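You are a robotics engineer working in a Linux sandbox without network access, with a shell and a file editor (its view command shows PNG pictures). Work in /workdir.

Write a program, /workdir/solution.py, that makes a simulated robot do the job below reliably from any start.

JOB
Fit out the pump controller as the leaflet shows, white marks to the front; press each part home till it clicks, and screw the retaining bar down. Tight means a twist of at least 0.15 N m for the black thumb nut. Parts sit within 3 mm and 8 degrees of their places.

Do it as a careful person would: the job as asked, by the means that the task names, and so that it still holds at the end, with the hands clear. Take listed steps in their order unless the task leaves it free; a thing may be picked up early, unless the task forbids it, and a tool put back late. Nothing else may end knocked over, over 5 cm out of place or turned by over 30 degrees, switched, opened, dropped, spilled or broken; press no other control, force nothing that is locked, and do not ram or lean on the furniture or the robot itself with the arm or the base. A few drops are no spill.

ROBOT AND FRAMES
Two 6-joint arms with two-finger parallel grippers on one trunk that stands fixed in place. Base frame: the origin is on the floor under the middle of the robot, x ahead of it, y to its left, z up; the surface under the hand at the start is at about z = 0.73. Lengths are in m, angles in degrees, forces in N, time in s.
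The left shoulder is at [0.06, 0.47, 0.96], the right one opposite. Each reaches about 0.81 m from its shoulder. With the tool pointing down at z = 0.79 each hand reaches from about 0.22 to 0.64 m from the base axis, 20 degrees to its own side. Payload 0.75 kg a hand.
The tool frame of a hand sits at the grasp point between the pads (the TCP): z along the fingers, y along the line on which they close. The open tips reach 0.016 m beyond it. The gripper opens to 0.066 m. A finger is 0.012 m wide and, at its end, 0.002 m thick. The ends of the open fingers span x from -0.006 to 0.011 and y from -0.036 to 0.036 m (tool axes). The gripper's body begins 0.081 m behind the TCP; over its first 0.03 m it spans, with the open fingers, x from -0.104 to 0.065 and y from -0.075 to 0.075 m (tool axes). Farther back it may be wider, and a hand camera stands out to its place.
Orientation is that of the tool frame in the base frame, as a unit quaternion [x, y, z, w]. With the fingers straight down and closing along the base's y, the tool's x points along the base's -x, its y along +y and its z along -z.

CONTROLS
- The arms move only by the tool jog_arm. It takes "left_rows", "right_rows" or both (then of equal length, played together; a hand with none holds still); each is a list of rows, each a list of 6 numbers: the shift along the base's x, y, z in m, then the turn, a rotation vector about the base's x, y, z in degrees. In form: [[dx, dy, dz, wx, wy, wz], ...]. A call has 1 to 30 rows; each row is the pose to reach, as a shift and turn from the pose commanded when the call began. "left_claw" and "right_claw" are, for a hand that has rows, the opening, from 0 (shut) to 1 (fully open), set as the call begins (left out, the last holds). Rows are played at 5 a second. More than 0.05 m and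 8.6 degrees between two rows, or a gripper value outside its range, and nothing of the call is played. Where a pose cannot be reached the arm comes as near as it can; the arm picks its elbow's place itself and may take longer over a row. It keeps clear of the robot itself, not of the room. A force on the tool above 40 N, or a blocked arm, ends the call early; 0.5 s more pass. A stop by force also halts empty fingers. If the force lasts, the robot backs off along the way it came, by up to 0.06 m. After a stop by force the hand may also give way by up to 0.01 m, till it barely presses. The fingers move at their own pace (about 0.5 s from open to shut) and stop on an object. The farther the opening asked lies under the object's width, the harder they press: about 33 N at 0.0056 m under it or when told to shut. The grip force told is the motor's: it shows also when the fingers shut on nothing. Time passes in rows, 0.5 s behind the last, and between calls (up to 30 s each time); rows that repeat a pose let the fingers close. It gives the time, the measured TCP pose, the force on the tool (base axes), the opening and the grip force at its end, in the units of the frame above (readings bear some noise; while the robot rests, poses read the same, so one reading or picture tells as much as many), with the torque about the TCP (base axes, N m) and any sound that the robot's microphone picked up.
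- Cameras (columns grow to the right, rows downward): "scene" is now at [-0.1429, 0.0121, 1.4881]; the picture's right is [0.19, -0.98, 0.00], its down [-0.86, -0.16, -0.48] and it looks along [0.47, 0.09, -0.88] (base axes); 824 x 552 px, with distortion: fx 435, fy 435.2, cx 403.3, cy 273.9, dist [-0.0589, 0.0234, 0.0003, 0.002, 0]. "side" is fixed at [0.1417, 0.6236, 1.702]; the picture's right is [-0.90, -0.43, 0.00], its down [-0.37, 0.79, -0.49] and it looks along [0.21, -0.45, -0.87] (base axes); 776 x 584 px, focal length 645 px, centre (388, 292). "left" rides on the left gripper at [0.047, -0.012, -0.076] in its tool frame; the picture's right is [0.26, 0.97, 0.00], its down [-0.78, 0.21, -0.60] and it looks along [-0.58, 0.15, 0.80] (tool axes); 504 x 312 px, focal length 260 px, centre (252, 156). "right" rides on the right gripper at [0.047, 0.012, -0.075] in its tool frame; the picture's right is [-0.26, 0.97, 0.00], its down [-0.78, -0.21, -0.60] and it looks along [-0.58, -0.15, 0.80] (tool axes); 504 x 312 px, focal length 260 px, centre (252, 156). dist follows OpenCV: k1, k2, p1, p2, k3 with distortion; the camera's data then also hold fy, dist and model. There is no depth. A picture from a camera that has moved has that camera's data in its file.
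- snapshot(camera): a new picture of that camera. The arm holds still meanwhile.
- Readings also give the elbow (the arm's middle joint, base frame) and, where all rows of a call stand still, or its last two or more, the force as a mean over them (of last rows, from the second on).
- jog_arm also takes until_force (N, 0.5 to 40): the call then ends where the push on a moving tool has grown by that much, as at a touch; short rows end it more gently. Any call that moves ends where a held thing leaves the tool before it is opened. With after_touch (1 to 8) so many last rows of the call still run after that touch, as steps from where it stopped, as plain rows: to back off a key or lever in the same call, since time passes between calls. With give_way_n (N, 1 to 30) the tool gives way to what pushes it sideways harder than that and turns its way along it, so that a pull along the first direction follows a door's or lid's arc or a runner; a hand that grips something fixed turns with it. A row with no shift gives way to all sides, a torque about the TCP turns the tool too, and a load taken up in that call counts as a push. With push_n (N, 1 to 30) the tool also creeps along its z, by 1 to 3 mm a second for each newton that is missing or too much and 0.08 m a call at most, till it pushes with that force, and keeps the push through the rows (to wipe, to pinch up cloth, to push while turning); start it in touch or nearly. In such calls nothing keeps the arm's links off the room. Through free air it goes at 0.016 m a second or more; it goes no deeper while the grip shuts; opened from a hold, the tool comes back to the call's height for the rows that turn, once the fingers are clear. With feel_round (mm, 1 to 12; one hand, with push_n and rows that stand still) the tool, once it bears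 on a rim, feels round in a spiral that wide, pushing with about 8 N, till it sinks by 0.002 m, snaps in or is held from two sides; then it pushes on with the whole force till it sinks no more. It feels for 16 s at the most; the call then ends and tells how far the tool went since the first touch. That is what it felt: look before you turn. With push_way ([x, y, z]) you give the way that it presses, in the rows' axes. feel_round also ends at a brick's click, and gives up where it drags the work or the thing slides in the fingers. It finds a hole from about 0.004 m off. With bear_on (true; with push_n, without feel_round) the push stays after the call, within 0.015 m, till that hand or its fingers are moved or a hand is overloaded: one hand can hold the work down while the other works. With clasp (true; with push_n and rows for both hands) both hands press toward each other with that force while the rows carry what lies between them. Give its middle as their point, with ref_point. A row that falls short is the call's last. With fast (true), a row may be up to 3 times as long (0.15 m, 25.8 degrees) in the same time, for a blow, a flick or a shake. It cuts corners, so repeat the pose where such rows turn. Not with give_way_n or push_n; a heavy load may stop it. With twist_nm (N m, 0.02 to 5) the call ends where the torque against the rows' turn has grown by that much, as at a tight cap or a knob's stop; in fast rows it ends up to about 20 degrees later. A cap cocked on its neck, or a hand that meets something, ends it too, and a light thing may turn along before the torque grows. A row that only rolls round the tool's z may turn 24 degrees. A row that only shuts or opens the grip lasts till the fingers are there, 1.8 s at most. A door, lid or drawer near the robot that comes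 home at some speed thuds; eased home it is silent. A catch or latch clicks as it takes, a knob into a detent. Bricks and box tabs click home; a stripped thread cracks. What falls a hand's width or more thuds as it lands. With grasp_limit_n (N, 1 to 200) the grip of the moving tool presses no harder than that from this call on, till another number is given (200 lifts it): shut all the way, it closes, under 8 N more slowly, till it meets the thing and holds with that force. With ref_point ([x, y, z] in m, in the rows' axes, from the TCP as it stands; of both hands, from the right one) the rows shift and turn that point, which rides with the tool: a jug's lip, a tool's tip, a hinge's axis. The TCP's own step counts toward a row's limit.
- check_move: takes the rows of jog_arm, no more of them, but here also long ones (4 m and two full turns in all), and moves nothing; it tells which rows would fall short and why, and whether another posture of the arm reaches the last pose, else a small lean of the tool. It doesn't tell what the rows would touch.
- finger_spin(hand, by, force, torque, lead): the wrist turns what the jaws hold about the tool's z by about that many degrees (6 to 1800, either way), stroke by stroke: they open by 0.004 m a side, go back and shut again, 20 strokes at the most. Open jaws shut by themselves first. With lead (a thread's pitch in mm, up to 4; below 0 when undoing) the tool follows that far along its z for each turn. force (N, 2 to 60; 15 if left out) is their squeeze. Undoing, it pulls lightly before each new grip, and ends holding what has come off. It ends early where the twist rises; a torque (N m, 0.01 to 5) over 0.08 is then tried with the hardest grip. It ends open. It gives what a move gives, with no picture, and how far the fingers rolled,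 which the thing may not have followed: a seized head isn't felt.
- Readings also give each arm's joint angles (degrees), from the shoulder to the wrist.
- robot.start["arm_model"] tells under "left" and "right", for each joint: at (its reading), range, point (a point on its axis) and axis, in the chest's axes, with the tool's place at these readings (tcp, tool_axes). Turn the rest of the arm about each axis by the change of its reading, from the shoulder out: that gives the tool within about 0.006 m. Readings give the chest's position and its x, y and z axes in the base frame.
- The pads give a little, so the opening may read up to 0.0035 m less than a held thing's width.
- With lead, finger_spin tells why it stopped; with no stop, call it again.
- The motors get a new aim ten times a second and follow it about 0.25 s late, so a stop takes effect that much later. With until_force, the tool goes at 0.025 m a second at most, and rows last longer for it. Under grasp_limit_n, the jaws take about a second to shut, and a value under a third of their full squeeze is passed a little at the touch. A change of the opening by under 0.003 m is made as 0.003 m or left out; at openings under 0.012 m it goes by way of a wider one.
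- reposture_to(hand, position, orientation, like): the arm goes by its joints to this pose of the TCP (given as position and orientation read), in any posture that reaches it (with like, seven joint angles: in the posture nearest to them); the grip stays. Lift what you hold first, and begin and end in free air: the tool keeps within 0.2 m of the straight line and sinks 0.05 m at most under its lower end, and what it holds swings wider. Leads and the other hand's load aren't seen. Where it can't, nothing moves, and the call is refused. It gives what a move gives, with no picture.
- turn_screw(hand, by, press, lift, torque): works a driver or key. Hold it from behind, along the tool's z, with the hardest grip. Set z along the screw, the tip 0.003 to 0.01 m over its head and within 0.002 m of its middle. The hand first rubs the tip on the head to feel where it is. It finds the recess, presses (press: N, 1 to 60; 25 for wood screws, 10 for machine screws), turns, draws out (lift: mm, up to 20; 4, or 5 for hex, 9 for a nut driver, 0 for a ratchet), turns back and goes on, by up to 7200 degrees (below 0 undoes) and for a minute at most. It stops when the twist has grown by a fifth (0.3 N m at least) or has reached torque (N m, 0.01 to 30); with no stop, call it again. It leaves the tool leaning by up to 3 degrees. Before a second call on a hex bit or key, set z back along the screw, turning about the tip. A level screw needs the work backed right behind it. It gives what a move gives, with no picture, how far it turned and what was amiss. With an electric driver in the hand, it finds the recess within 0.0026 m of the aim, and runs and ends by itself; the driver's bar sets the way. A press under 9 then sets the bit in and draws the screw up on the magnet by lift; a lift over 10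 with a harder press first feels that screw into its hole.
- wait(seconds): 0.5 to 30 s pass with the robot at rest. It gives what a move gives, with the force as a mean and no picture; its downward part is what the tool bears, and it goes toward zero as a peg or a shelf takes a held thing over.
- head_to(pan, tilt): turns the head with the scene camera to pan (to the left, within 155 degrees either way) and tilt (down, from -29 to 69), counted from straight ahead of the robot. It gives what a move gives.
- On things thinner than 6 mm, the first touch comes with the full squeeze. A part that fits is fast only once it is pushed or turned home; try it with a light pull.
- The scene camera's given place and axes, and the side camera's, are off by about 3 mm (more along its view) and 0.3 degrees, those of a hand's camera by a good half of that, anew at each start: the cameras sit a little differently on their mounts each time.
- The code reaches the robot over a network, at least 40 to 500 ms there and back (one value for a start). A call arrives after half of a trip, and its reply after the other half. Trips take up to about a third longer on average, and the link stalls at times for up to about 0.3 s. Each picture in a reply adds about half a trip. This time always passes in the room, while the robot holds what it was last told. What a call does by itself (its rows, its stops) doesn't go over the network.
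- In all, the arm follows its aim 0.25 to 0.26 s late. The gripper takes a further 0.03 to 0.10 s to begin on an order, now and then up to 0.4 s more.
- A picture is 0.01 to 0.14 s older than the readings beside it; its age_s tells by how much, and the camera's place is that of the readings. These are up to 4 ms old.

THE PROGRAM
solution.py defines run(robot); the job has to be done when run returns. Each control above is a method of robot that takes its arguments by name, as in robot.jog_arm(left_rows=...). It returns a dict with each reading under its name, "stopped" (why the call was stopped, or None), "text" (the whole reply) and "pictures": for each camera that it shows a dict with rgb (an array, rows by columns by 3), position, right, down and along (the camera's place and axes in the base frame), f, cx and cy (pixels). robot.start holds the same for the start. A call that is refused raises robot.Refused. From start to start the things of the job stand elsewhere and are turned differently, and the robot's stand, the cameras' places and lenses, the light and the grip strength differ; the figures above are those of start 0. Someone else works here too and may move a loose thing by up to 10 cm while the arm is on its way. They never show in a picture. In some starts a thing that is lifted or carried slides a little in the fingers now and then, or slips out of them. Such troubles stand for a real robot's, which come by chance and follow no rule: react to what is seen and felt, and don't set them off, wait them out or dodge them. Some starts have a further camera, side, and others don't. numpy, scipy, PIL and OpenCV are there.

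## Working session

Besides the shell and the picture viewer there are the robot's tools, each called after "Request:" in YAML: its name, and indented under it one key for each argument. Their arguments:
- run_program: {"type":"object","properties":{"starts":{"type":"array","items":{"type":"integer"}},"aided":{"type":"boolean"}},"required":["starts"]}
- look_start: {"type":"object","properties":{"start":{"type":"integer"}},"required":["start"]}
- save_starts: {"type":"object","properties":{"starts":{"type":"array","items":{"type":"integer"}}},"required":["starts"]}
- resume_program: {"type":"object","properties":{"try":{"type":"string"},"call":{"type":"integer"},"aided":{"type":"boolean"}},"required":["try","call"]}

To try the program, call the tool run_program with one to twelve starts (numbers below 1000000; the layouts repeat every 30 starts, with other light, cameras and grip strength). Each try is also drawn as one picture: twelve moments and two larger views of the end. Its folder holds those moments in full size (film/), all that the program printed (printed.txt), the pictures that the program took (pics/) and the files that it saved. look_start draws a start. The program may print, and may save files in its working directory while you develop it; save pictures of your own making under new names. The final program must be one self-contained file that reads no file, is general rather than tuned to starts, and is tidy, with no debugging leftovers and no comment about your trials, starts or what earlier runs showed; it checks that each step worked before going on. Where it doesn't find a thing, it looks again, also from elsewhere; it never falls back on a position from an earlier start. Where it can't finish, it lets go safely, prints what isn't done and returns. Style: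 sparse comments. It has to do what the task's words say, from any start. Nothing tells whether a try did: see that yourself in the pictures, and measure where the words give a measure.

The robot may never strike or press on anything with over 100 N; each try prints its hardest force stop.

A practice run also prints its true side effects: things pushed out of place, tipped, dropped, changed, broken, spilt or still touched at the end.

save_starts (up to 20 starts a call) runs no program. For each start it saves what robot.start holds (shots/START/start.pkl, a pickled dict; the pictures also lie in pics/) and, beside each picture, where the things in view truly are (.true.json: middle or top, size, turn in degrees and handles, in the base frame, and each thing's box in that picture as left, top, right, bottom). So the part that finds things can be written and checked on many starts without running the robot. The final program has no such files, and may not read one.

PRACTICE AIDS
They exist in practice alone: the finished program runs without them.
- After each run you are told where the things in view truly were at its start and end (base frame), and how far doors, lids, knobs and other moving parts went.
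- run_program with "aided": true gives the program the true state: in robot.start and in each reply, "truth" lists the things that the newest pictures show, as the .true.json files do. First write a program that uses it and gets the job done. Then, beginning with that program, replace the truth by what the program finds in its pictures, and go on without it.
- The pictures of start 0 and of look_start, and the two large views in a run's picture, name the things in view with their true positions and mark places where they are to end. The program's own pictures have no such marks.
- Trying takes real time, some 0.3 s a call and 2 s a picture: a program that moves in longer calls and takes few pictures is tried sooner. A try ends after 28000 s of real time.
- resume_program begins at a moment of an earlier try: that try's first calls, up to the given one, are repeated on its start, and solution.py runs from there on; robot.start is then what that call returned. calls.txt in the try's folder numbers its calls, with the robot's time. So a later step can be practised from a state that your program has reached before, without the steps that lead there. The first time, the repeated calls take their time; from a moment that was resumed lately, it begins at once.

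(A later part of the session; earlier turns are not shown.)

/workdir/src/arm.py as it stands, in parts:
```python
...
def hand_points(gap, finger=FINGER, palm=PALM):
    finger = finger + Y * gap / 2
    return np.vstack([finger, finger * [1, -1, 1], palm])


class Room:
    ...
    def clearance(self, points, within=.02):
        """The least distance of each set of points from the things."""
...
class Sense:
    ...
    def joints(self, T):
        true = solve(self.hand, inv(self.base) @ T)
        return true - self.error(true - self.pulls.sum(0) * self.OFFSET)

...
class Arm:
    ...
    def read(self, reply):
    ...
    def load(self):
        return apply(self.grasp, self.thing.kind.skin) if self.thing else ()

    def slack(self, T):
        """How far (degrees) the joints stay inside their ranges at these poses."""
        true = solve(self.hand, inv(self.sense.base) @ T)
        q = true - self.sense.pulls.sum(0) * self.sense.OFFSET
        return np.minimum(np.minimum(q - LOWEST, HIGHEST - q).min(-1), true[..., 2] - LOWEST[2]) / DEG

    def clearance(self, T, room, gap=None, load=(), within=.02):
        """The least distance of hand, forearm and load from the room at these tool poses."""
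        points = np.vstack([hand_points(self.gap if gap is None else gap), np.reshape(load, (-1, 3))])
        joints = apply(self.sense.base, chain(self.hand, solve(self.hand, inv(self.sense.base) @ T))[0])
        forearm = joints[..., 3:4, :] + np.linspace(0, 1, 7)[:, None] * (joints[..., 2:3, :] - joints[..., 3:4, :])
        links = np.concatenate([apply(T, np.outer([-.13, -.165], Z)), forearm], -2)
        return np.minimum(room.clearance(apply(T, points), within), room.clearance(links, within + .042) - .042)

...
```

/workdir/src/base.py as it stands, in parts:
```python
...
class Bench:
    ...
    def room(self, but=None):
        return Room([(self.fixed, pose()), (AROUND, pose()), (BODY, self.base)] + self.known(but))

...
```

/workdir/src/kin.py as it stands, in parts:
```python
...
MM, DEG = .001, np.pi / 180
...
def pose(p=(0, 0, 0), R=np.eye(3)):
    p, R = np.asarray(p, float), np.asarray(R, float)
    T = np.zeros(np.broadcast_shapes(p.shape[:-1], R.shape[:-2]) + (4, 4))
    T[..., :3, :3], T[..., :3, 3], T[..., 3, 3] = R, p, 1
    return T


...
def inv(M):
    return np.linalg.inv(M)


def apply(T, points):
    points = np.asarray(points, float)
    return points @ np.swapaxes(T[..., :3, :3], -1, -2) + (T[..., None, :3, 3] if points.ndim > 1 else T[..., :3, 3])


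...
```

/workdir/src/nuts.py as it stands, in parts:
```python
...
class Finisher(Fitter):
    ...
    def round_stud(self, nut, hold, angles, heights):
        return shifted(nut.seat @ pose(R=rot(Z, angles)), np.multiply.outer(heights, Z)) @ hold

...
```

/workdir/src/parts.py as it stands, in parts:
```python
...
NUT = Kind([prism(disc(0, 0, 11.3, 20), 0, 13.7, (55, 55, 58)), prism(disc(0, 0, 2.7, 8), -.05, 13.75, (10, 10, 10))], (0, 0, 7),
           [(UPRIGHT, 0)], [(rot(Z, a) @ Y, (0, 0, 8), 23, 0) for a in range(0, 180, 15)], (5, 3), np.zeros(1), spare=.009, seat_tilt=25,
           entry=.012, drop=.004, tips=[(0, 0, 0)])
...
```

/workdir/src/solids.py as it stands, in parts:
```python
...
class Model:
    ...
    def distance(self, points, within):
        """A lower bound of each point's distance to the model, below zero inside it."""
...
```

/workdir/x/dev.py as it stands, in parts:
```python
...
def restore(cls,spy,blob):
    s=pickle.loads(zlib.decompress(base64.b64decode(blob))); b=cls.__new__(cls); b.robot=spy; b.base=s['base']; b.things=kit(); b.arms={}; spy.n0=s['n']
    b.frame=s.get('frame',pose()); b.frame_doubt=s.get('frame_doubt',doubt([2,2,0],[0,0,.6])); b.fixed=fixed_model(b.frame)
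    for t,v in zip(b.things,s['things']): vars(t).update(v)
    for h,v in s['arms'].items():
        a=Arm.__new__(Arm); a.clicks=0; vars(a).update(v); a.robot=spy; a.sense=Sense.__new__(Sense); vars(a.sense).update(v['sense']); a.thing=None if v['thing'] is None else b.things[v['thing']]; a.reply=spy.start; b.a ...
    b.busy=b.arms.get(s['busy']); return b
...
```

```bash
cd /workdir && cat src/parts.py src/place.py x/dev.py x/e4.py x/e5.py blob.py build.py pv.py lg.py
```

```text
PAD_X, TIP = 3.8 * MM, 15.15 * MM
UPRIGHT, ON_FRONT, ON_BACK, ON_LEFT, ON_RIGHT, ON_TOP = np.eye(3), rot(Y, -90), rot(Y, 90), rot(X, -90), rot(X, 90), rot(X, 180)


class Kind:
    """A part's shape in its seated axes, the faces it may rest on with their oddness, and the ways to grip it."""

    def __init__(self, solids, centre, faces, grips, depths, yaws=np.arange(0, 360, 15), lift=.03, spare=.011, seat_tilt=22, likenesses=(0,),
                 entry=.0083, drop=0, racked=False, tips=((0, 0, -8.3),)):
        self.model, self.centre, self.faces, self.yaws = Model(solids), np.array(centre) * MM, faces, yaws
        self.lift, self.spare, self.seat_tilt, self.likenesses = lift, spare, seat_tilt, pose(R=rot(Z, likenesses))
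        liking = np.array([3 if R is UPRIGHT else odd == 0 for R, odd in faces])
        self.liking = liking / liking.sum()
        self.skin = self.model.skin(6)
        self.top = Z * self.model.high[:, 2].max()
        self.radius = norm(self.skin - self.centre).max()
        self.grips, self.depths, self.entry, self.drop, self.racked, self.tips = grips, depths, entry, drop, racked, np.array(tips) * MM

    def holds(self):
        """Tool poses in the part's axes, with the width gripped and a cost for each."""
        poses, widths, costs = [], [], []
        for axis, point, width, cost in self.grips:
            side, angle, depth = grid([-1, 1], np.arange(0, 360, 5), np.arange(len(self.depths)))
            y, z = np.outer(side, axis), rot(axis, angle) @ (X if axis is Z else -Z)
            T = pose(np.array(point) * MM, np.stack([np.cross(y, z), y, z], -1))
            T = T @ pose(np.outer(np.array(self.depths)[depth] * MM - TIP, Z) - PAD_X * X)
            free = self.model.distance(apply(T, hand_points((width + 4) * MM)), MM).min(-1) > 0
            poses += [T[free]]
            widths += [width * MM] * free.sum()
            costs += [cost + (depth[free] / (len(self.depths) - 1)) ** 2 * 2.5]
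        return np.concatenate(poses), np.array(widths), np.concatenate(costs)

    def resting(self, R, place):
        """Poses turned by R with the centre over a place and the lowest point at its height."""
        corners = (self.model.corners - self.centre) @ np.swapaxes(R, -1, -2)
        return pose(place - R @ self.centre - corners[..., 2:].min(-2) * Z, R)


def plug_kind(colour):
    solids = [box(-7.7, 7.7, -15.35, 15.35, 0, 17.6, colour), prism(keyed(0, 0, 4, 9, 12.05), -8.3, 0, colour),
              box(-8.2, -4.4, -14.7, 14.7, 11.4, 17.95, (215, 215, 215))]
    solids += [prism(disc(2.1, y, 2.5, 6), 16.6, 18, (200, 200, 200)) for y in (-11.45, -3.8, 3.8, 11.45)]
    faces = [(ON_FRONT, 0), (UPRIGHT, .02), (ON_BACK, .04), (ON_TOP, .05), (ON_LEFT, .05), (ON_RIGHT, .05)]
    return Kind(solids, (0, 0, 7.5), faces, [(Y, (0, 0, 9.5), 31, 0), (X, (0, 0, 9.5), 16, .5), (Z, (0, 0, 4.8), 26, 6)], (7, 5, 3))


def card_kind(colour):
    solids = [box(-50, 50, -.9, .9, 8, 88, (35, 80, 50)), box(-36, 20, -.9, .9, 0, 8, (150, 120, 40), weight=.5),
              box(-30, 21.8, -6.8, 6.8, 84.5, 105.8, colour), box(-30.4, -20.8, -7.4, 7.4, 92.2, 106.8, WHITE)]
    grips = [(Y, (x, 0, 96), 14, cost) for x, cost in ((-4, 0), (-13, .5), (9, .5))] + [(X, (-4.4, 0, 99), 52, 6)]
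    return Kind(solids, (-1, 0, 58), [(rot(X, 86.2), 0), (rot(X, -86.2), 0)], grips, (9, 6), lift=.075, entry=.0537, racked=True,
                tips=[(-50, 0, 8), (50, 0, 8)])


AMBER, STEEL = (185, 135, 60), (185, 185, 190)
RELAY = Kind([box(-10.2, 10.2, -13.75, 13.75, 5.1, 34.6, AMBER), box(-10.35, 10.35, -13.9, 13.9, 0, 5.1, BLACK),
              prism(keyed(0, 0, 6.1, 7, 10.1), -8.2, 0, METAL), box(-10.6, -5, -8, 8, 29, 35.2, WHITE, weight=.5)], (0, 0, 15),
             [(ON_FRONT, 0), (UPRIGHT, .02), (ON_BACK, .04), (ON_TOP, .05), (ON_LEFT, .05), (ON_RIGHT, .05)],
             [(Y, (0, 0, 18), 28, 0), (X, (0, 0, 18), 21, .5), (Z, (0, 0, 13.2), 43, 6)], (8, 5.5, 3))
SUPPLY = Kind([box(-28.85, 28.85, -19.75, 19.75, 0, 44.6, STEEL), box(-18.8, 28, -19.4, 19.4, 44.6, 54.9, STEEL),
               prism(keyed(0, 0, 20, 9, 12), -8.2, 0, BLACK), box(-29.2, -21, -12, 12, 29.9, 45.4, WHITE, weight=.5)], (0, 0, 24),
              [(ON_LEFT, 0), (UPRIGHT, .02), (ON_RIGHT, .02), (ON_FRONT, .05), (ON_BACK, .05), (ON_TOP, .05)],
              [(Y, (0, 0, 25), 40, 0), (X, (0, 0, 25), 58, 1)], (10, 6, 3))
BAR = Kind([box(-9, 9, -102, 102, 0, 8, (215, 215, 220))] + [prism(disc(0, y, 3.2, 8), -.05, 8.05, BLACK) for y in (-92, 92)], (0, 0, 4),
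           [(UPRIGHT, 0), (ON_FRONT, .05)], [(X, (0, y, 4), 18, (y / 25) ** 2) for y in range(-64, 65, 16)], (4.5, 3), np.arange(0, 180, 5),
           spare=.005, seat_tilt=40, likenesses=(0, 180), entry=.02, drop=.006, tips=[(0, -92, 0), (0, 92, 0)])
NUT = Kind([prism(disc(0, 0, 11.3, 20), 0, 13.7, (55, 55, 58)), prism(disc(0, 0, 2.7, 8), -.05, 13.75, (10, 10, 10))], (0, 0, 7),
           [(UPRIGHT, 0)], [(rot(Z, a) @ Y, (0, 0, 8), 23, 0) for a in range(0, 180, 15)], (5, 3), np.zeros(1), spare=.009, seat_tilt=25,
           entry=.012, drop=.004, tips=[(0, 0, 0)])


class Thing:
    """A part, where it belongs and what is known of where it is."""

    def __init__(self, name, kind, look, seat, stands=()):
        self.name, self.kind, self.look, self.seat, self.stands = name, kind, look, pose(np.array(seat) * MM), stands
        self.pose, self.rough, self.merit, self.done = None, True, 0, False
        self.last_seen, self.ruled_out, self.stops = None, [], []

    def lose(self):
        self.pose, self.last_seen = None, self.centre * [1, 1, 0]

    @property
    def centre(self):
        return apply(self.pose, self.kind.centre)


def kit():
    """The parts in the order of the leaflet."""
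    rack = [pose(np.array([25, y, 0]) * MM, rot(Z, yaw)) for y in RACK_Y for yaw in (0, 180)]
    return ([Thing(name + ' plug', plug_kind(colour), name, (-55, y, RIM)) for (name, colour), y in zip(PLUGS.items(), (-75, -135))]
            + [Thing(name + ' relay', RELAY, 'amber', (x, -142, RIM)) for name, x in (('rear', 52.2), ('front', 0))]
            + [Thing('supply module', SUPPLY, 'steel', (28.1, -80, RIM))]
            + [Thing(name + ' card', card_kind(colour), 'card', (0, SLOT_Y[name], 26), rack) for name, colour in CARDS.items()]
            + [Thing('retaining bar', BAR, 'bar', (38, 64, POST_TOP), [pose([-.105, .31, .0118])])]
            + [Thing(name + ' thumb nut', NUT, 'black', (x, y, POST_TOP + 8)) for name, (x, y) in zip(('left', 'right'), POSTS)])


BLUE, GREEN, METAL, BLACK, WOOD, WHITE = (105, 145, 180), (60, 115, 70), (200, 205, 205), (45, 43, 45), (215, 170, 120), (235, 235, 235)
TABLE = (195, 200, 190)
CARDS = {'red': (190, 50, 55), 'yellow': (210, 190, 55), 'blue': (45, 78, 170), 'black': (55, 57, 61), 'orange': (210, 115, 50)}
PLUGS = {'green': (85, 185, 110), 'grey': (160, 160, 168)}
SLOT_Y = dict(zip(CARDS, (128, 96, 64, 32, 0)))
RACK_Y = (220, 265, 310, 355, 400)
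POSTS = [(38, 156), (38, -28)]
PCB, RIM, POST_TOP, STUD_TOP = 24.2, 34, 115, 135


def keyed(x, y, half, front, back):
    return [(x - half, y - front), (x + half, y - back), (x + half, y + back), (x - half, y + front)]


def socket(x, y, half, front, back, colour):
    outer = oblong(x - half - 3.7, x + half + 3.7, y - back - 3.7, y + back + 3.7)
    return ring(outer, keyed(x, y, half, front, back), PCB, RIM, colour) + [prism(outer, PCB, PCB + 1.5, colour, weight=0)]


def board_solids():
    """The table and the kit board with its rack and cradles, from the frame's middle on the board's top; x is away from the front."""
    S = [box(-195, 135, -440, 440, -2, 0, BLUE, weight=.5), box(-195, 135, -440, 440, -10, -2, (90, 80, 70), weight=0),
         box(-230, 520, -640, 640, -40, -10, TABLE, weight=0)]
    S += [box(-29.6, 80, y + 1.7 * b, y + 8.7 * b, 0, 19.9, BLACK) for y in RACK_Y for b in (-1, 1)]
    S += [box(-129.8, -80.2, y - 3.9, y + 3.9, 0, 11.8, WOOD) for y in (250, 370)]
    S += [box(-22.9, -7.1, y - 3.6, y + 3.6, 0, 8.6, WOOD) for y in (-218.8, -251.6, -289.3, -322)]
    S += [box(50.4, 70.2, y - 3.6, y + 3.6, 0, 8.6, WOOD) for y in (-220.8, -249.6)]
    S += [box(x - 3.6, x + 3.6, -315, -295.4, 0, 8.6, WOOD) for x in (46.1, 74.8)]
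    return S + [box(27, 74.4, y - 3.6, y + 3.6, 0, 8.6, WOOD) for y in (-369.6, -401.8)]


def frame_solids():
    S = [box(-79.8, 79.8, -169.6, 169.6, 6, 21.8, METAL), box(-74.8, 74.8, -164.6, 164.6, 21.8, PCB, GREEN)]
    for name, y in SLOT_Y.items():
        S += [box(-40.6, 24.7, y - 4.9, y + 4.9, PCB, RIM, BLACK), box(-36.5, 20.5, y - 1.9, y + 1.9, 33, 34.1, (220, 170, 70), weight=.5),
              box(-72.4, -59.7, y - 8.5, y + 8.5, 24, PCB + .15, CARDS[name])]
        for a, b in (1, 1), (1, -1), (-1, 1), (-1, -1):
            flare = [(x * a, y + v * b, z) for x in (45.5, 51.5) for v, z in ((1.2, 86), (6.1, 86), (4, 94.3), (6.1, 94.3))]
            S += [box(45.5 * a, 51 * a, y + 1.2 * b, y + 6.1 * b, 34, 86, (190, 190, 175), weight=.3), Solid(flare, (220, 220, 205), weight=.4)]
    S += [box(50.8 * a, 54.7 * a, -31.6, 159.9, PCB, 87.7, (120, 145, 140)) for a in (-1, 1)]
    for x, y in POSTS:
        S += [prism(disc(x, y, 5.75, 6), PCB, POST_TOP, (150, 120, 20)), prism(disc(x, y, 2.5, 6), POST_TOP, STUD_TOP, METAL, weight=.5)]
    S += socket(-55, -75, 4.35, 9.3, 12.4, PLUGS['green']) + socket(-55, -135, 4.35, 9.3, 12.4, PLUGS['grey'])
    return S + socket(0, -142, 6.35, 7.3, 10.3, BLACK) + socket(52.2, -142, 6.35, 7.3, 10.3, BLACK) + socket(28.1, -80, 20.4, 9.3, 12.3, BLACK)


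def fixed_model(frame):
    """Board and frame as one model, for a pose of the frame on the board."""
    return Model(BOARD.solids + [Solid(apply(frame, s.corners * MM) / MM, s.colour, s.weight) for s in FRAME.solids])


BOARD, FRAME = Model(board_solids()), Model(frame_solids())
FIXED, GROUND = fixed_model(pose()), Model(BOARD.solids[:3] + FRAME.solids[:2])
import pickle, time, traceback, base64, zlib, copy
np.set_printoptions(suppress=True,linewidth=200,precision=2)
class Spy:
    def __init__(s, r): s.r=r; s.start=r.start; s.Refused=r.Refused; s.calls=[]; s.lastpic=None; s.n0=0; s.truth=r.start.get('truth')
    @property
    def n(s): return s.n0+len(s.calls)
    def __getattr__(s, n):
        def f(**k):
            try: a=getattr(s.r,n)(**k)
            except s.r.Refused as e:
                s.calls.append((n,k,{'refused':str(e)})); log('REFUSED',n,str(e)[:150]); raise
            if n=='snapshot': s.lastpic=dict(a['pictures'][k['camera']],cam=k['camera'])
            if 'truth' in a: s.truth=a['truth']
            s.calls.append((n,k,{x:v for x,v in a.items() if x not in('pictures','truth')}))
            if a.get('stopped'): log('stopped',a['stopped'])
            return a
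        return f
D=type('D',(),{})(); D.lines=[]; D.pics=[]; D.points={}; D.extra=[]
def log(*a):
    D.lines.append('%4d %4.0f '%(D.spy.n,time.time()-D.t0)+' '.join(('%.2f'%x if isinstance(x,(float,np.floating)) else str(x)) for x in a))
def tw(A,B): return np.round(unscrew(inv(A)@B)/np.r_[[MM]*3,[DEG]*3],1)
def err(A,B): return np.round(np.r_[(B-A)[:3,3]/MM,turn_between(A,B)/DEG],1)
def state(b):
    return dict(n=D.spy.n,base=b.base,frame=b.frame,frame_doubt=b.frame_doubt,busy=b.busy and b.busy.hand,
      things=[{k:v for k,v in vars(t).items() if k not in('kind','stands')} for t in b.things],
      arms={h:dict({k:v for k,v in vars(a).items() if k not in('robot','sense','thing','reply')},sense=vars(a.sense),thing=a.thing and b.things.index(a.thing)) for h,a in b.arms.items()})
def checkpoint(b,tag):
    D.points[D.spy.n]=(tag,pickle.dumps(state(b))); log('## point',tag)
def restore(cls,spy,blob):
    s=pickle.loads(zlib.decompress(base64.b64decode(blob))); b=cls.__new__(cls); b.robot=spy; b.base=s['base']; b.things=kit(); b.arms={}; spy.n0=s['n']
    b.frame=s.get('frame',pose()); b.frame_doubt=s.get('frame_doubt',doubt([2,2,0],[0,0,.6])); b.fixed=fixed_model(b.frame)
    for t,v in zip(b.things,s['things']): vars(t).update(v)
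    for h,v in s['arms'].items():
        a=Arm.__new__(Arm); a.clicks=0; vars(a).update(v); a.robot=spy; a.sense=Sense.__new__(Sense); vars(a.sense).update(v['sense']); a.thing=None if v['thing'] is None else b.things[v['thing']]; a.reply=spy.start; b.arms[h]=a
    b.busy=b.arms.get(s['busy']); return b
def wrap(cls,name,after):
    f=getattr(cls,name)
    def g(self,*a,**k):
        r=f(self,*a,**k); after(self,r,*a,**k); return r
    setattr(cls,name,g)
def keep(b,pic,arm=None):
    d=dict(D.spy.lastpic); d['rgb']=cv2.imencode('.jpg',np.ascontiguousarray(d['rgb'][...,2::-1]),[1,96,cv2.IMWRITE_JPEG_SAMPLING_FACTOR,cv2.IMWRITE_JPEG_SAMPLING_FACTOR_444])[1]
    D.pics.append(dict(d,n=D.spy.n,place=pic.place,spread=pic.spread,cast=pic.cast,mount=arm and arm.sense.mount,gap=arm and arm.gap,tag='',show=[],poses=[t.pose for t in b.things],base=b.base,frame=b.frame))
def a_look(b,pic,arm):
    keep(b,pic,arm); f=pic.fit
    if not pic.placed or f.surprise>12: log('  look p%d'%(len(D.pics)-1),pic.placed,f.score,f.length,f.surprise)
def a_confirm(b,ok,pic,t):
    f=b.last_fit; D.pics[-1]['show'].append((b.things.index(t),f.on_board)); D.pics[-1]['tag']+=' conf'
    log('  confirm p%d'%(len(D.pics)-1),t.name,ok,f.score,f.colour,f.merit,np.round(apply(f.on_board,t.kind.centre)/MM,1),'up',f.on_board[2,:3].round(2))
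def a_study(b,moved,arm):
    f,l=b.both; D.pics[-1]['show'].append((b.things.index(arm.thing),D.pics[-1]['place']@b.last_fit.pose)); D.pics[-1]['tag']+=' study'
    log('  study p%d'%(len(D.pics)-1),'firm' if b.last_fit is f else 'LOOSE',f.score,f.surprise,l.score,'moved',moved,tw(f.pose,l.pose) if b.last_fit is l else '','gap %.1f'%(arm.gap/MM),tiperr(arm) if abs(tiperr(arm)[:3]).max()<90 else '')
def a_plan(p,r):
    count,total,path,grips,it=p.report; H=len(p.holds); prev=p.thing.pose; d=[]
    for (seat,T),g in zip(path,grips):
        h=p.holds[g%H]; tl=lambda A:-1 if A is None else np.arccos(-(A@h)[2,2])/DEG
        d.append('%s w%.0f c%.1f %.0f>%.0f(%s)'%('LR'[g//H],p.widths[g%H]/MM,p.costs[g%H],tl(prev),tl(T),'seat' if seat else '%d,%d %s'%(T[0,3]/MM,T[1,3]/MM,'up' if T[2,2]>.9 else 'ly'))); prev=T
    log('plan',p.thing.name,count,total,*d)
wrap(Bench,'look',a_look); wrap(Bench,'overview',lambda b,pic:keep(b,pic)); wrap(Bench,'confirm',a_confirm); wrap(Handler,'study',a_study); wrap(Planner,'next_step',a_plan)
def said(arm): return [l for l in arm.reply['text'].split('\n') if not l.startswith(('time','left_','right_','chest','head','left j','right j','stops so'))]
def tiperr(arm):
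    T=arm.tool@arm.grasp; tip=arm.thing.kind.tips.mean(0); seat=arm.thing.seat
    return np.round(np.r_[(apply(T,tip)-apply(seat,tip))/MM,turn_between(seat,T)/DEG],1)
def a_rise(b,r,pic,t):
    D.pics[-1]['show'].append((b.things.index(t),pic.place@b.last_fit.pose)); D.pics[-1]['tag']+=' rise'
    log('  rise p%d'%(len(D.pics)-1),t.name,r and r/MM,b.last_fit.score,err(t.seat,pic.place@b.last_fit.pose))
wrap(Fitter,'bear',lambda b,r,arm,force:log('  bear',force,tiperr(arm),arm.force,said(arm) or ''))
wrap(Fitter,'line_up',lambda b,r,arm,*k,**kw:log(' lined',tiperr(arm)))
wrap(Fitter,'into_socket',lambda b,r,arm:log(' IN',r,tiperr(arm)))
wrap(Fitter,'into_slot',lambda b,r,arm:log(' IN',r,tiperr(arm)))
wrap(Fitter,'onto_studs',lambda b,r,arm:log(' IN',r,tiperr(arm),b.height(arm)/MM))
wrap(Fitter,'push',lambda b,r,arm:log(' pushed',arm.clicks,tiperr(arm)))
wrap(Fitter,'fetch',lambda b,r,t:checkpoint(b,'over '+t.name))
wrap(Fitter,'rise',a_rise)
wrap(Bench,'follow_frame',lambda b,r,pic:log('  frame',b.frame_fit.score,b.frame_fit.length,b.frame_fit.surprise,err(pose(),b.frame)[[0,1,5]],np.sqrt(b.frame_doubt[0,0])/MM))
wrap(Arm,'feel',lambda a,r,*k:log('  feel',tiperr(a),a.force,said(a)))
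wrap(Fitter,'poke',lambda b,r,arm,*k:log('POKED',arm.clicks))
wrap(Handler,'pick',lambda b,r,arm,*k:log('picked',arm.thing is not None,arm.gap/MM,arm.grip))
BLOB=None
def begin(robot,cls):
    D.spy=Spy(robot); D.t0=time.time()
    if BLOB: D.b=restore(cls,D.spy,BLOB); return D.b
    b=D.b=cls(D.spy); b.set_up(); log('set up',b.base[:3,3],[t.name for t in b.things if t.pose is None]); return b
_route=Arm.route
def route(a,T,room):
    try: return _route(a,T,room)
    except Trouble: log('NO ROUTE'); D.extra.append(('route',state(D.b),a.hand,T)); raise
Arm.route=route
def end():
    open('log.txt','w').write('\n'.join(D.lines)+'\n')
    pickle.dump(dict(pics=D.pics,points=D.points,calls=D.spy.calls,n0=D.spy.n0,extra=D.extra),open('dev.pkl','wb'))
    print(D.spy.n,'calls',round(time.time()-D.t0),'s')
def run(robot):
    try:
        b=begin(robot,Fitter)
        if not BLOB:
            for t in b.things:
                if not t.stands: b.find(t)
            checkpoint(b,'surveyed')
        for t in b.things[:10]:
            if not t.done: b.plug_in(t); checkpoint(b,'done '+t.name)
    except Exception: log(traceback.format_exc())
    end(); print(D.lines[-1][-300:])
GRIPS=[12,12,12,12,12,18,25,200]
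def run(robot):
    try:
        b=begin(robot,Finisher); 
        for t in b.things[10:]: t.seat=shifted(t.seat,Z*.0006)
        b.things[10].pose=b.things[10].seat
        t=b.things[11]; arm=b.fetch(t)
        ok=b.onto_stud(arm); log('on',ok)
        if ok:
            b.release(arm); checkpoint(b,'nut on'); b.tighten(t)
    except Exception: log(traceback.format_exc())
    end(); print(D.lines[-1][-300:])
import pickle,sys,base64,zlib
R=pickle.load(open(f'runs/{sys.argv[1]}/dev.pkl','rb'))
if len(sys.argv)==2: print({n:p[0] for n,p in R['points'].items()})
else:
    open('x/blob.py','w').write('BLOB=%r\n'%base64.b64encode(zlib.compress(R['points'][int(sys.argv[2])][1])))
    print(R['points'][int(sys.argv[2])][0])
import sys
mods=open('/workdir/src/ORDER').read().split()
s=''.join(open(f'/workdir/src/{m}.py').read() for m in mods)
for f in sys.argv[1:]: s+='\n\n'+open(f).read()
compile(s,'solution.py','exec')
open('/workdir/solution.py','w').write(s)
print(len(s.splitlines()),'lines')
from devlib import *
# pv.py run cols scale [cropmm] idx...   (idx like 5 or 3-9)
def load(run): return pickle.load(open(f'/workdir/runs/{run}/dev.pkl','rb'))
def getpic(d):
    d=dict(d); d['rgb']=cv2.imdecode(d['rgb'],1)[...,::-1].copy(); p=Picture(d); p.place,p.spread,p.cast=d['place'],d['spread'],d['cast']; p.fixed=fixed_model(d['frame']) if 'frame' in d else FIXED
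    if d['mount'] is not None: p.hidden=p.cover(finger_model(d['gap']),inv(d['mount']),4)
    return p
if __name__=='__main__':
    K=kit(); ims=[]; cols,sc,crop=int(sys.argv[1]),float(sys.argv[2]),int(sys.argv[3])
    for a in sys.argv[4:]:
        if 'start' in a: R=load(a); name=a; continue
        r=[int(x) for x in a.split('-')]
        for k in range(r[0],min(r[-1]+1,len(R['pics']))):
            d=R['pics'][k]; p=getpic(d); shown={i:T for i,T in d['show']}
            others=[(K[i].kind.model,T) for i,T in enumerate(d['poses']) if T is not None and i not in shown]
            L=[seen_from(p.place,[(K[i].kind.model,T),(p.fixed,pose())]+others) for i,T in shown.items()][-1:]
            if sc>0: L.append(seen_from(p.place,[(p.fixed,pose())]+others+[(K[i].kind.model,T) for i,T in shown.items()]))
            c=None
            if crop and shown:
                i,T=d['show'][-1]; c=(np.clip(p.pixels(apply(inv(p.place)@T,K[i].kind.centre)),0,p.size),crop)
            ims.append(overlay(p,L,sc=abs(sc),flip=d['cam']!='scene',crop=c,tag=f'{name[4:]} p{k} n{d["n"]}'+d['tag']))
    sheet(ims,cols)
import sys,re
# lg.py run from to [skip regex]
L=open(f'/workdir/runs/{sys.argv[1]}/log.txt').read().split('\n')
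a,b=int(sys.argv[2]),int(sys.argv[3]); skip=sys.argv[4] if len(sys.argv)>4 else r'study p\d+ firm.*moved 0\.|confirm.*True'
for l in L:
    m=re.match(r'\s*(\d+)\s+(\d+) (.*)',l)
    if m and a<=int(m[1])<=b and not (skip and re.search(skip,l)):
        s=re.sub(r'\s+',' ',m[3]).replace('[ ','[').replace(' ]',']').replace('. ',' ').replace("the right tool went since the first touch",'went').replace("the left tool went since the first touch",'went').replace('; the commanded pose is now the measured one','')
        print(m[1],s[:170])
```

```bash
cd /workdir && cat src/kin.py | sed -n 1,143p; python blob.py 030_start4; cat devlib.py | head -40; cat runs/030_start4/printed.txt | tail -5
```

```text
import contextlib
import functools
import itertools

import numpy as np
import cv2
from scipy.optimize import linear_sum_assignment
from scipy.spatial import ConvexHull
from scipy.spatial.transform import Rotation

X, Y, Z = np.eye(3)
HANDS = ('left', 'right')
MM, DEG = .001, np.pi / 180
rng = np.random.default_rng(1)


class Trouble(Exception):
    """A step did not work."""


class Lost(Exception):
    """The thing has left the fingers."""


# Poses are 4 x 4 matrices, twists a shift and a rotation vector; most helpers also take stacks of them.

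def norm(v):
    return np.linalg.norm(v, axis=-1)


def unit(v):
    return np.asarray(v, float) / norm(v)[..., None]


def skew(v):
    return np.cross(np.eye(3), np.asarray(v, float)[..., None, :])


def pose(p=(0, 0, 0), R=np.eye(3)):
    p, R = np.asarray(p, float), np.asarray(R, float)
    T = np.zeros(np.broadcast_shapes(p.shape[:-1], R.shape[:-2]) + (4, 4))
    T[..., :3, :3], T[..., :3, 3], T[..., 3, 3] = R, p, 1
    return T


def screw(twist):
    twist = np.asarray(twist, float)
    W, a = skew(twist[..., 3:]), norm(twist[..., 3:])[..., None, None] + 1e-5
    b, c = (1 - np.cos(a)) / a ** 2, (a - np.sin(a)) / a ** 3
    return pose(((np.eye(3) + b * W + c * W @ W) @ twist[..., :3, None])[..., 0], np.eye(3) + np.sin(a) / a * W + b * W @ W)


def unscrew(T):
    w = Rotation.from_matrix(T[:3, :3]).as_rotvec()
    return np.r_[np.linalg.solve(screw(np.c_[np.eye(3), [w] * 3])[:, :3, 3].T, T[:3, 3]), w]


def rot(axis, deg):
    W, a = skew(unit(axis)), np.radians(deg)[..., None, None]
    return np.eye(3) + np.sin(a) * W + (1 - np.cos(a)) * W @ W


def inv(M):
    return np.linalg.inv(M)


def apply(T, points):
    points = np.asarray(points, float)
    return points @ np.swapaxes(T[..., :3, :3], -1, -2) + (T[..., None, :3, 3] if points.ndim > 1 else T[..., :3, 3])


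def shifted(T, d):
    return pose(T[..., :3, 3] + d, T[..., :3, :3])


def adjoint(T):
    R = T[:3, :3]
    return np.block([[R, skew(T[:3, 3]) @ R], [np.zeros((3, 3)), R]])


def carried(T, spread):
    """A covariance of twists in T's own axes, in the axes that T is given in."""
    return adjoint(T) @ spread @ adjoint(T).T


def doubt(shift, turn):
    """The covariance of a twist from its deviations in mm and degrees."""
    return np.diag(np.r_[np.ones(3) * shift * MM, np.ones(3) * turn * DEG] ** 2)


def turn_between(A, B):
    return Rotation.from_matrix(B[..., :3, :3] @ np.swapaxes(A[..., :3, :3], -1, -2)).as_rotvec()


def gap_between(A, B):
    """Distance in mm and angle in degrees."""
    return norm(B[..., :3, 3] - A[..., :3, 3]) / MM, norm(turn_between(A, B)) / DEG


def between(A, B, share):
    turned = screw(np.multiply.outer(share, np.r_[0, 0, 0, turn_between(A, B)]))[..., :3, :3] @ A[:3, :3]
    return pose(A[:3, 3] + np.multiply.outer(share, B[:3, 3] - A[:3, 3]), turned)


def grid(*axes):
    return [a.ravel() for a in np.meshgrid(*axes, indexing='ij')]


DOWN = np.diag([-1., 1, -1])
SHOULDER = {'left': np.array([.06, .47, .96]), 'right': np.array([.06, -.47, .96])}
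SIGN = {'left': np.array([-1, 1, 1, -1, 1, -1]), 'right': np.ones(6)}
UPPER, FORE, HAND, CRANK = .3059, .3, .2, 11.31
LOWEST, HIGHEST = np.array([[-150, -98, 26, -168, 10, -168], [150, 66, 172, 168, 120, 168]]) * DEG
FLANGE = np.array([[0., 0, 1], [0, 1, 0], [-1, 0, 0]])


def chain(hand, q):
    """Joint points, joint axes and tool pose in the base frame."""
    d = np.moveaxis(q, -1, 0) / DEG
    R1 = rot(Z, d[0])
    elbow = SHOULDER[hand] + R1 @ rot(Y, d[1] + CRANK) @ Z * UPPER
    R3 = R1 @ rot(Y, d[1] + d[2] - 90)
    wrist = elbow + R3 @ X * FORE
    R5 = R3 @ rot(X, d[3]) @ rot(Y, d[4])
    points = np.stack(np.broadcast_arrays(SHOULDER[hand], SHOULDER[hand], elbow, wrist, wrist, wrist), -2)
    axes = np.stack([R1 @ Z, R1 @ Y, R1 @ Y, R3 @ X, R5 @ Y, R5 @ X], -2)
    return points, axes, pose(wrist + R5 @ X * HAND, R5 @ rot(X, d[5]) @ FLANGE)


def solve(hand, T):
    """Joint angles for a tool pose in the base frame; out of reach, the elbow is stretched."""
    w = T[..., :3, 3] - HAND * T[..., :3, 2] - SHOULDER[hand]
    yaw = np.arctan2(w[..., 1], w[..., 0])
    bend = np.arccos(np.clip((norm(w) ** 2 - UPPER ** 2 - FORE ** 2) / (2 * UPPER * FORE), -1, 1))
    lean = np.arctan2(norm(w[..., :2]), w[..., 2]) - np.arctan2(FORE * np.sin(bend), UPPER + FORE * np.cos(bend))
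    M = np.swapaxes(rot(Z, yaw / DEG) @ rot(Y, (lean + bend) / DEG - 90), -1, -2) @ T[..., :3, :3] @ FLANGE.T
    return np.stack([yaw, lean - CRANK * DEG, bend + CRANK * DEG, np.arctan2(M[..., 1, 0], -M[..., 2, 0]),
                     np.arccos(np.clip(M[..., 0, 0], -1, 1)), np.arctan2(M[..., 0, 1], M[..., 0, 2])], -1)


def jacobian(hand, q):
    points, axes, T = chain(hand, q)
    return np.vstack([np.cross(axes, T[:3, 3] - points).T, axes.T])
{633: 'over left thumb nut', 648: 'nut on'}
import pickle,sys,time,os
MODS=open('/workdir/src/ORDER').read().split()
for f in MODS: exec(compile(open(f'/workdir/src/{f}.py').read(),f'/workdir/src/{f}.py','exec'))
def overlay(pic,things_list,sc=2,flip=True,tag='',crop=None):
    im=cv2.resize(np.ascontiguousarray(pic.rgb[...,::-1]),None,fx=sc,fy=sc,interpolation=cv2.INTER_CUBIC)
    for k,things in enumerate(things_list):
        o=Outline(pic,things,most=4000)
        for p,c in zip(o.px,o.crease):
            u=np.rint((p+.5)*sc-.5).astype(int); im[u[1]:u[1]+1+(sc>2.5),u[0]:u[0]+1+(sc>2.5)]=[(255,0,255),(0,0,255),(255,255,0)][k%3] if not c else (0,255,255)
    if crop is not None:
        c,w=crop; im=cv2.getRectSubPix(im,(w,w),tuple(float(v) for v in np.rint((np.array(c)+.5)*sc)-.5))
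    if flip: im=im[::-1,::-1].copy()
    cv2.putText(im,tag,(4,14),0,0.45,(0,255,255),1)
    return im
def sheet(ims,cols,out='/workdir/v/a.png'):
    h=max(i.shape[0] for i in ims); w=max(i.shape[1] for i in ims)
    ims=[cv2.copyMakeBorder(i,0,h-i.shape[0],0,w-i.shape[1],0) for i in ims]
    while len(ims)%cols: ims.append(np.zeros_like(ims[0]))
    cv2.imwrite(out,np.vstack([np.hstack(ims[k:k+cols]) for k in range(0,len(ims),cols)]))
np.set_printoptions(suppress=True,linewidth=200,precision=3)
722 calls 316 s
 720  312   turned [  -0.3   -0.3    5.1   -0.    -0.2 -120.1] [ 6.2 -5.1 -0.6] [0.03 0.01 0.05] 22.20 32.90 []
```

```bash
cd /workdir && cat > tstroke.py <<'E'
from devlib import *
import base64,zlib
exec(open('x/dev.py').read().split('def wrap')[0])
R=pickle.load(open('runs/030_start4/dev.pkl','rb'))
class S: start={}; n0=0
b=restore(Finisher,S,base64.b64encode(zlib.compress(R['points'][648][1])))
nut=b.things[11]
holds = [hold for hold, cost in zip(NUT.holds[0], NUT.holds[2]) if hold[1, 1] > .999 and hold[2, 2] < -.45 and not cost]
h=max(holds,key=lambda h:-h[2,2]); print(h)
angles=np.arange(360,-1,-12.)
for arm in b.arms.values():
    low=b.round_stud(nut,h,angles,0)
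    print(arm.hand,arm.slack(low).round(0)); print((arm.clearance(low,b.room(nut),.032)/MM).round(1))
    print((arm.sense.joints(low)[::3]/DEG).round(0))
print(b.base)
E
python tstroke.py
```

```text
[[-1.    0.    0.    0.  ]
 [ 0.    1.    0.    0.  ]
 [ 0.    0.   -1.    0.02]
 [ 0.    0.    0.    1.  ]]
left [45. 45. 45. 45. 45. 45. 46. 46. 46. 46. 46. 46. 46. 40. 28. 16.  4. -8. -4.  8. 20. 32. 44. 46. 46. 46. 46. 46. 46. 46. 45.]
[-2.9 -2.9 -2.9 -2.9 -1.   2.   4.3  6.3  6.3  4.3  2.  -1.  -2.9 -2.9 -2.9 -2.9 -2.9 -2.9 -2.9 -1.3  1.8  4.3  6.3  6.3  4.3  1.8 -1.3 -2.9 -2.9 -2.9 -2.9]
[[ -30.   21.   97.   -1.   61.  -28.]
 [ -30.   21.   97.   -1.   61.    8.]
 [ -30.   20.   97.   -1.   61.   44.]
 [ -30.   20.   98.   -1.   61.   80.]
 [ -30.   20.   98.   -1.   61.  116.]
 [ -30.   19.   99.   -1.   61.  152.]
 [ -30.   19.   99.   -1.   61. -172.]
 [ -30.   20.   99.   -1.   61. -136.]
 [ -29.   20.   98.   -1.   61. -100.]
 [ -30.   20.   97.   -1.   61.  -64.]
 [ -30.   21.   97.   -1.   61.  -28.]]
right [-15. -15. -15. -15. -15. -15. -15. -15. -15. -15. -15. -15. -15. -15. -15. -15. -15. -15. -15. -15. -15. -15. -15. -15. -15. -15. -15. -15. -15. -15. -15.]
[-2.9 -2.9 -2.9 -2.9 -1.   2.   4.3  6.3  6.3  4.3  2.  -1.  -2.9 -2.9 -2.9 -2.9 -2.9 -2.9 -2.9 -1.3  1.8  4.3  6.3  6.3  4.3  1.8 -1.3 -2.9 -2.9 -2.9 -2.9]
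[[  63.   70.   11.    0.   99.   63.]
 [  63.   70.   11.    0.   99.   99.]
 [  63.   70.   11.    0.   99.  135.]
 [  63.   70.   11.    0.   99.  172.]
 [  63.   70.   11.    0.   99. -152.]
 [  63.   70.   11.    0.   99. -116.]
 [  63.   70.   11.    0.   99.  -80.]
 [  63.   70.   11.    0.   99.  -44.]
 [  63.   70.   11.    0.   99.   -8.]
 [  63.   70.   11.    0.   99.   27.]
 [  63.   70.   11.    0.   99.   63.]]
[[ 1.    0.    0.   -0.39]
 [-0.    1.    0.   -0.1 ]
 [ 0.    0.    1.   -0.74]
 [ 0.    0.    0.    1.  ]]
```

```bash
cd /workdir && cat >> tstroke.py <<'E'
print('----')
for t in b.things: print(t.name,t.done,(t.seat[:3,3]/MM).round(1),None if t.pose is None else (t.pose[:3,3]/MM).round(1))
T=b.round_stud(nut,h,0.,0); pts=apply(T,hand_points(.032))
for m,P in b.room(nut).things:
    d=m.distance(apply(inv(P),pts),.02); print(d.min().round(4),(pts[d.argmin()]/MM).round(1))
E
python tstroke.py | sed -n '/----/,$p'
```

```text
----
green plug True [-55.9 -75.9  34. ] [-55.9 -75.9  34. ]
grey plug True [ -56.3 -135.9   34. ] [ -56.3 -135.9   34. ]
rear relay True [  50.8 -143.6   34. ] [  50.8 -143.6   34. ]
front relay True [  -1.4 -143.3   34. ] [  -1.4 -143.3   34. ]
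supply module True [ 27.1 -81.5  34. ] [ 27.1 -81.5  34. ]
red card True [  0.4 126.7  26. ] [  0.4 126.7  26. ]
yellow card True [ 0.2 94.7 26. ] [ 0.2 94.7 26. ]
blue card True [-0.  62.7 26. ] [-0.  62.7 26. ]
black card True [-0.2 30.7 26. ] [-0.2 30.7 26. ]
orange card True [-0.4 -1.3 26. ] [-0.4 -1.3 26. ]
retaining bar True [ 38.   62.5 123. ] [ 38.   62.5 123. ]
left thumb nut False [ 38.6 154.5 123. ] [ 38.4 154.4 128.9]
right thumb nut False [ 37.4 -29.5 123. ] [ -78.4 -278.4    0.1]
0.011 [ 32.3 138.5 125.1]
0.02 [ 68.5 176.8 196.1]
0.02 [ 68.5 176.8 196.1]
0.02 [ 68.5 176.8 196.1]
0.02 [ 68.5 176.8 196.1]
0.02 [ 68.5 176.8 196.1]
0.02 [ 68.5 176.8 196.1]
0.02 [ 68.5 176.8 196.1]
0.0085 [ 30.8 138.  135.5]
0.02 [ 68.5 176.8 196.1]
0.02 [ 68.5 176.8 196.1]
0.02 [ 68.5 176.8 196.1]
0.02 [ 68.5 176.8 196.1]
-0.0029 [ 44.3 138.4 128.1]
0.02 [ 68.5 176.8 196.1]
```

```bash
cd /workdir && cat > t1.py <<'E'
from devlib import *
for run in '026_start4','028_start4':
    R=pickle.load(open(f'runs/{run}/dev.pkl','rb'))
    for n,(tag,s) in R['points'].items():
        s=pickle.loads(s); print(run,n,tag,[(t['seat'][:3,3]/MM).round(1) for t in s['things'][10:]])
E
python t1.py; python lg.py 028_start4 530 610 'confirm' | tail -60; ls runs/028_start4
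```

```text
026_start4 443 over blue card [array([ 38.3,  62.6, 122.4]), array([ 38.9, 154.6, 122.4]), array([ 37.7, -29.4, 122.4])]
026_start4 465 done blue card [array([ 38. ,  62.7, 122.4]), array([ 38.6, 154.7, 122.4]), array([ 37.5, -29.3, 122.4])]
026_start4 476 over black card [array([ 38. ,  62.7, 122.4]), array([ 38.6, 154.7, 122.4]), array([ 37.5, -29.3, 122.4])]
026_start4 502 done black card [array([ 38.2,  62.6, 122.4]), array([ 38.8, 154.6, 122.4]), array([ 37.5, -29.4, 122.4])]
026_start4 513 over orange card [array([ 38.2,  62.6, 122.4]), array([ 38.8, 154.6, 122.4]), array([ 37.5, -29.4, 122.4])]
026_start4 530 done orange card [array([ 38. ,  62.5, 122.4]), array([ 38.6, 154.5, 122.4]), array([ 37.4, -29.5, 122.4])]
028_start4 541 over retaining bar [array([ 38. ,  62.5, 122.4]), array([ 38.6, 154.5, 122.4]), array([ 37.4, -29.5, 122.4])]
028_start4 560 over retaining bar [array([ 38. ,  62.5, 122.4]), array([ 38.6, 154.5, 122.4]), array([ 37.4, -29.5, 122.4])]
028_start4 576 over retaining bar [array([ 38. ,  62.5, 122.4]), array([ 38.6, 154.5, 122.4]), array([ 37.4, -29.5, 122.4])]
028_start4 594 over retaining bar [array([ 38. ,  62.5, 122.4]), array([ 38.6, 154.5, 122.4]), array([ 37.4, -29.5, 122.4])]
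028_start4 607 done bar [array([ 38. ,  62.5, 122.4]), array([ 38.6, 154.5, 122.4]), array([ 37.4, -29.5, 122.4])]
028_start4 635 over left thumb nut [array([ 38. ,  62.5, 122.4]), array([ 38.6, 154.5, 122.4]), array([ 37.4, -29.5, 122.4])]
028_start4 647 lined nut [array([ 38. ,  62.5, 122.4]), array([ 38.6, 154.5, 122.4]), array([ 37.4, -29.5, 122.4])]
532 plan retaining bar 0 3.05 L w18 c0.4 10>5(seat)
539  study p2 firm 0.52 1.18 0.53 moved 1.54 gap 17.6 
539 picked True 17.60 32.70
539 plan retaining bar 0 2.08 L w18 c0.0 -1>4(seat)
541  study p3 firm 0.72 0.46 0.75 moved 0.52 gap 17.6 [-1.8 -0.2 38 0.2 0.2 -0.]
541 ## point over retaining bar
543  study p4 firm 0.74 0.27 0.76 moved 0.52 gap 17.6 [-0.2 0.4 22.3 0.1 0.3 0.]
546  study p5 firm 0.73 0.17 0.74 moved 0.28 gap 17.6 [0.1 -0 26.6 -0.2 -0.1 0.1]
549  study p6 firm 0.75 0.16 0.77 moved 0.45 gap 17.6 [0 0.7 22.3 0.6 0.2 0.2]
552  study p7 firm 0.74 0.08 0.75 moved 0.21 gap 17.6 [0.1 -0.1 24.3 -0.3 0 0.1]
552  lined [0.1 -0.1 24.3 -0.3 0 0.1]
554  study p8 firm 0.74 0.20 0.77 moved 0.58 gap 17.6 [-0.3 0.1 14.1 0.3 0.3 0.2]
556  study p9 firm 0.73 0.22 0.77 moved 0.45 gap 17.6 [-0.5 -0.6 5.9 0 0.4 0.2]
556  IN True [-0.5 -0.6 5.9 0 0.4 0.2] 5.95
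558  study p10 firm 0.75 0.64 0.77 moved 0.67 gap 17.4 [0.2 -1.3 33.9 -0.2 0.4 0.3]
558 plan retaining bar 0 2.15 L w18 c0.0 -1>5(seat)
560  study p11 firm 0.77 0.22 0.78 moved 0.46 gap 17.4 [0.2 -0.4 39 -0.3 0.2 0.1]
560 ## point over retaining bar
562  study p12 firm 0.78 0.23 0.80 moved 0.30 gap 17.4 [0.9 -0.4 23 0.2 0.3 0.]
565  study p13 firm 0.78 0.20 0.79 moved 0.40 gap 17.4 [0.1 -0.9 24.3 -0.4 0.2 -0.]
568  study p14 firm 0.78 0.15 0.79 moved 0.39 gap 17.4 [-0 0 22.9 0 0.1 0.1]
568  lined [-0 0 22.9 0 0.1 0.1]
570  study p15 firm 0.79 0.39 0.80 moved 1.04 gap 17.2 [-0.2 0 13.8 0.6 0.3 0.1]
572  study p16 firm 0.78 0.37 0.77 moved 1.03 gap 17.2 [-0 -0.6 5.6 0.4 0.2 -0.]
572  IN True [-0 -0.6 5.6 0.4 0.2 -0.] 6.18
574  study p17 firm 0.78 0.10 0.78 moved 0.19 gap 17.2 [0 -0.9 32 0.3 0.3 -0.1]
574 plan retaining bar 0 2.11 L w18 c0.0 -1>6(seat)
576  study p18 firm 0.64 0.68 0.65 moved 0.80 gap 17.2 [0.6 -0.7 40.4 -0.3 0.2 0.1]
576 ## point over retaining bar
578  study p19 firm 0.67 0.37 0.69 moved 0.48 gap 17.2 [0.3 -0.5 23.5 -0.2 0.3 0.1]
581  study p20 firm 0.68 0.15 0.68 moved 0.32 gap 17.2 [-0 -0.6 25.5 -0.2 -0.1 -0.1]
583  study p21 firm 0.69 0.14 0.70 moved 0.25 gap 17.2 [0.6 -1.4 24.2 -0.3 0 -0.1]
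585  study p22 firm 0.67 0.06 0.68 moved 0.16 gap 17.2 [0.5 -0.6 24.3 -0 -0 -0.]
586  lined [0.2 0.1 24.3 0 0.1 -0.]
588  study p23 firm 0.73 1.70 0.75 moved 2.12 gap 16.9 [0.2 -1.1 13.8 -1 0.2 0.1]
590  study p24 firm 0.71 0.58 0.73 moved 1.15 gap 16.9 [0.4 -1.4 13.8 -0.9 -0.4 0.1]
590  IN True [0.4 -1.4 13.8 -0.9 -0.4 0.1] 15.21
592  study p25 firm 0.67 0.05 0.68 moved 0.26 gap 16.9 [1.6 -2 30.2 -1 -0.5 0.2]
592 plan retaining bar 0 2.19 L w18 c0.0 -1>8(seat)
594  study p26 firm 0.75 0.33 0.76 moved 0.40 gap 16.9 [-0 -0.6 36.1 -0 0.1 0.3]
594 ## point over retaining bar
596  study p27 firm 0.77 0.25 0.78 moved 0.48 gap 16.9 [0.2 -0.7 22.7 -0.1 0.3 0.3]
599  study p28 firm 0.76 0.12 0.76 moved 0.24 gap 16.9 [0.3 0.2 23.4 0.2 -0 -0.1]
599  lined [0.3 0.2 23.4 0.2 -0 -0.1]
601  study p29 firm 0.77 0.13 0.77 moved 0.23 gap 16.9 [0.5 0.3 15 0.2 0.1 -0.1]
603  study p30 firm 0.77 0.68 0.78 moved 1.19 gap 16.9 [0.2 -0.1 6.7 0.5 0.2 -0.1]
603  IN True [0.2 -0.1 6.7 0.5 0.2 -0.1] 7.46
607  rise p31 retaining bar -3.20 0.74 [-0.5 -0.2 -3.2 -0.5 -0.1 -0.2]
607 ## point done bar
607 plan left thumb nut 1200 10.07 R w23 c0.0 5>5(-124,-85 up) L w23 c0.0 0>0(seat)
calls.txt
dev.pkl
film
film.png
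log.txt
pics
printed.txt
solution.py
```

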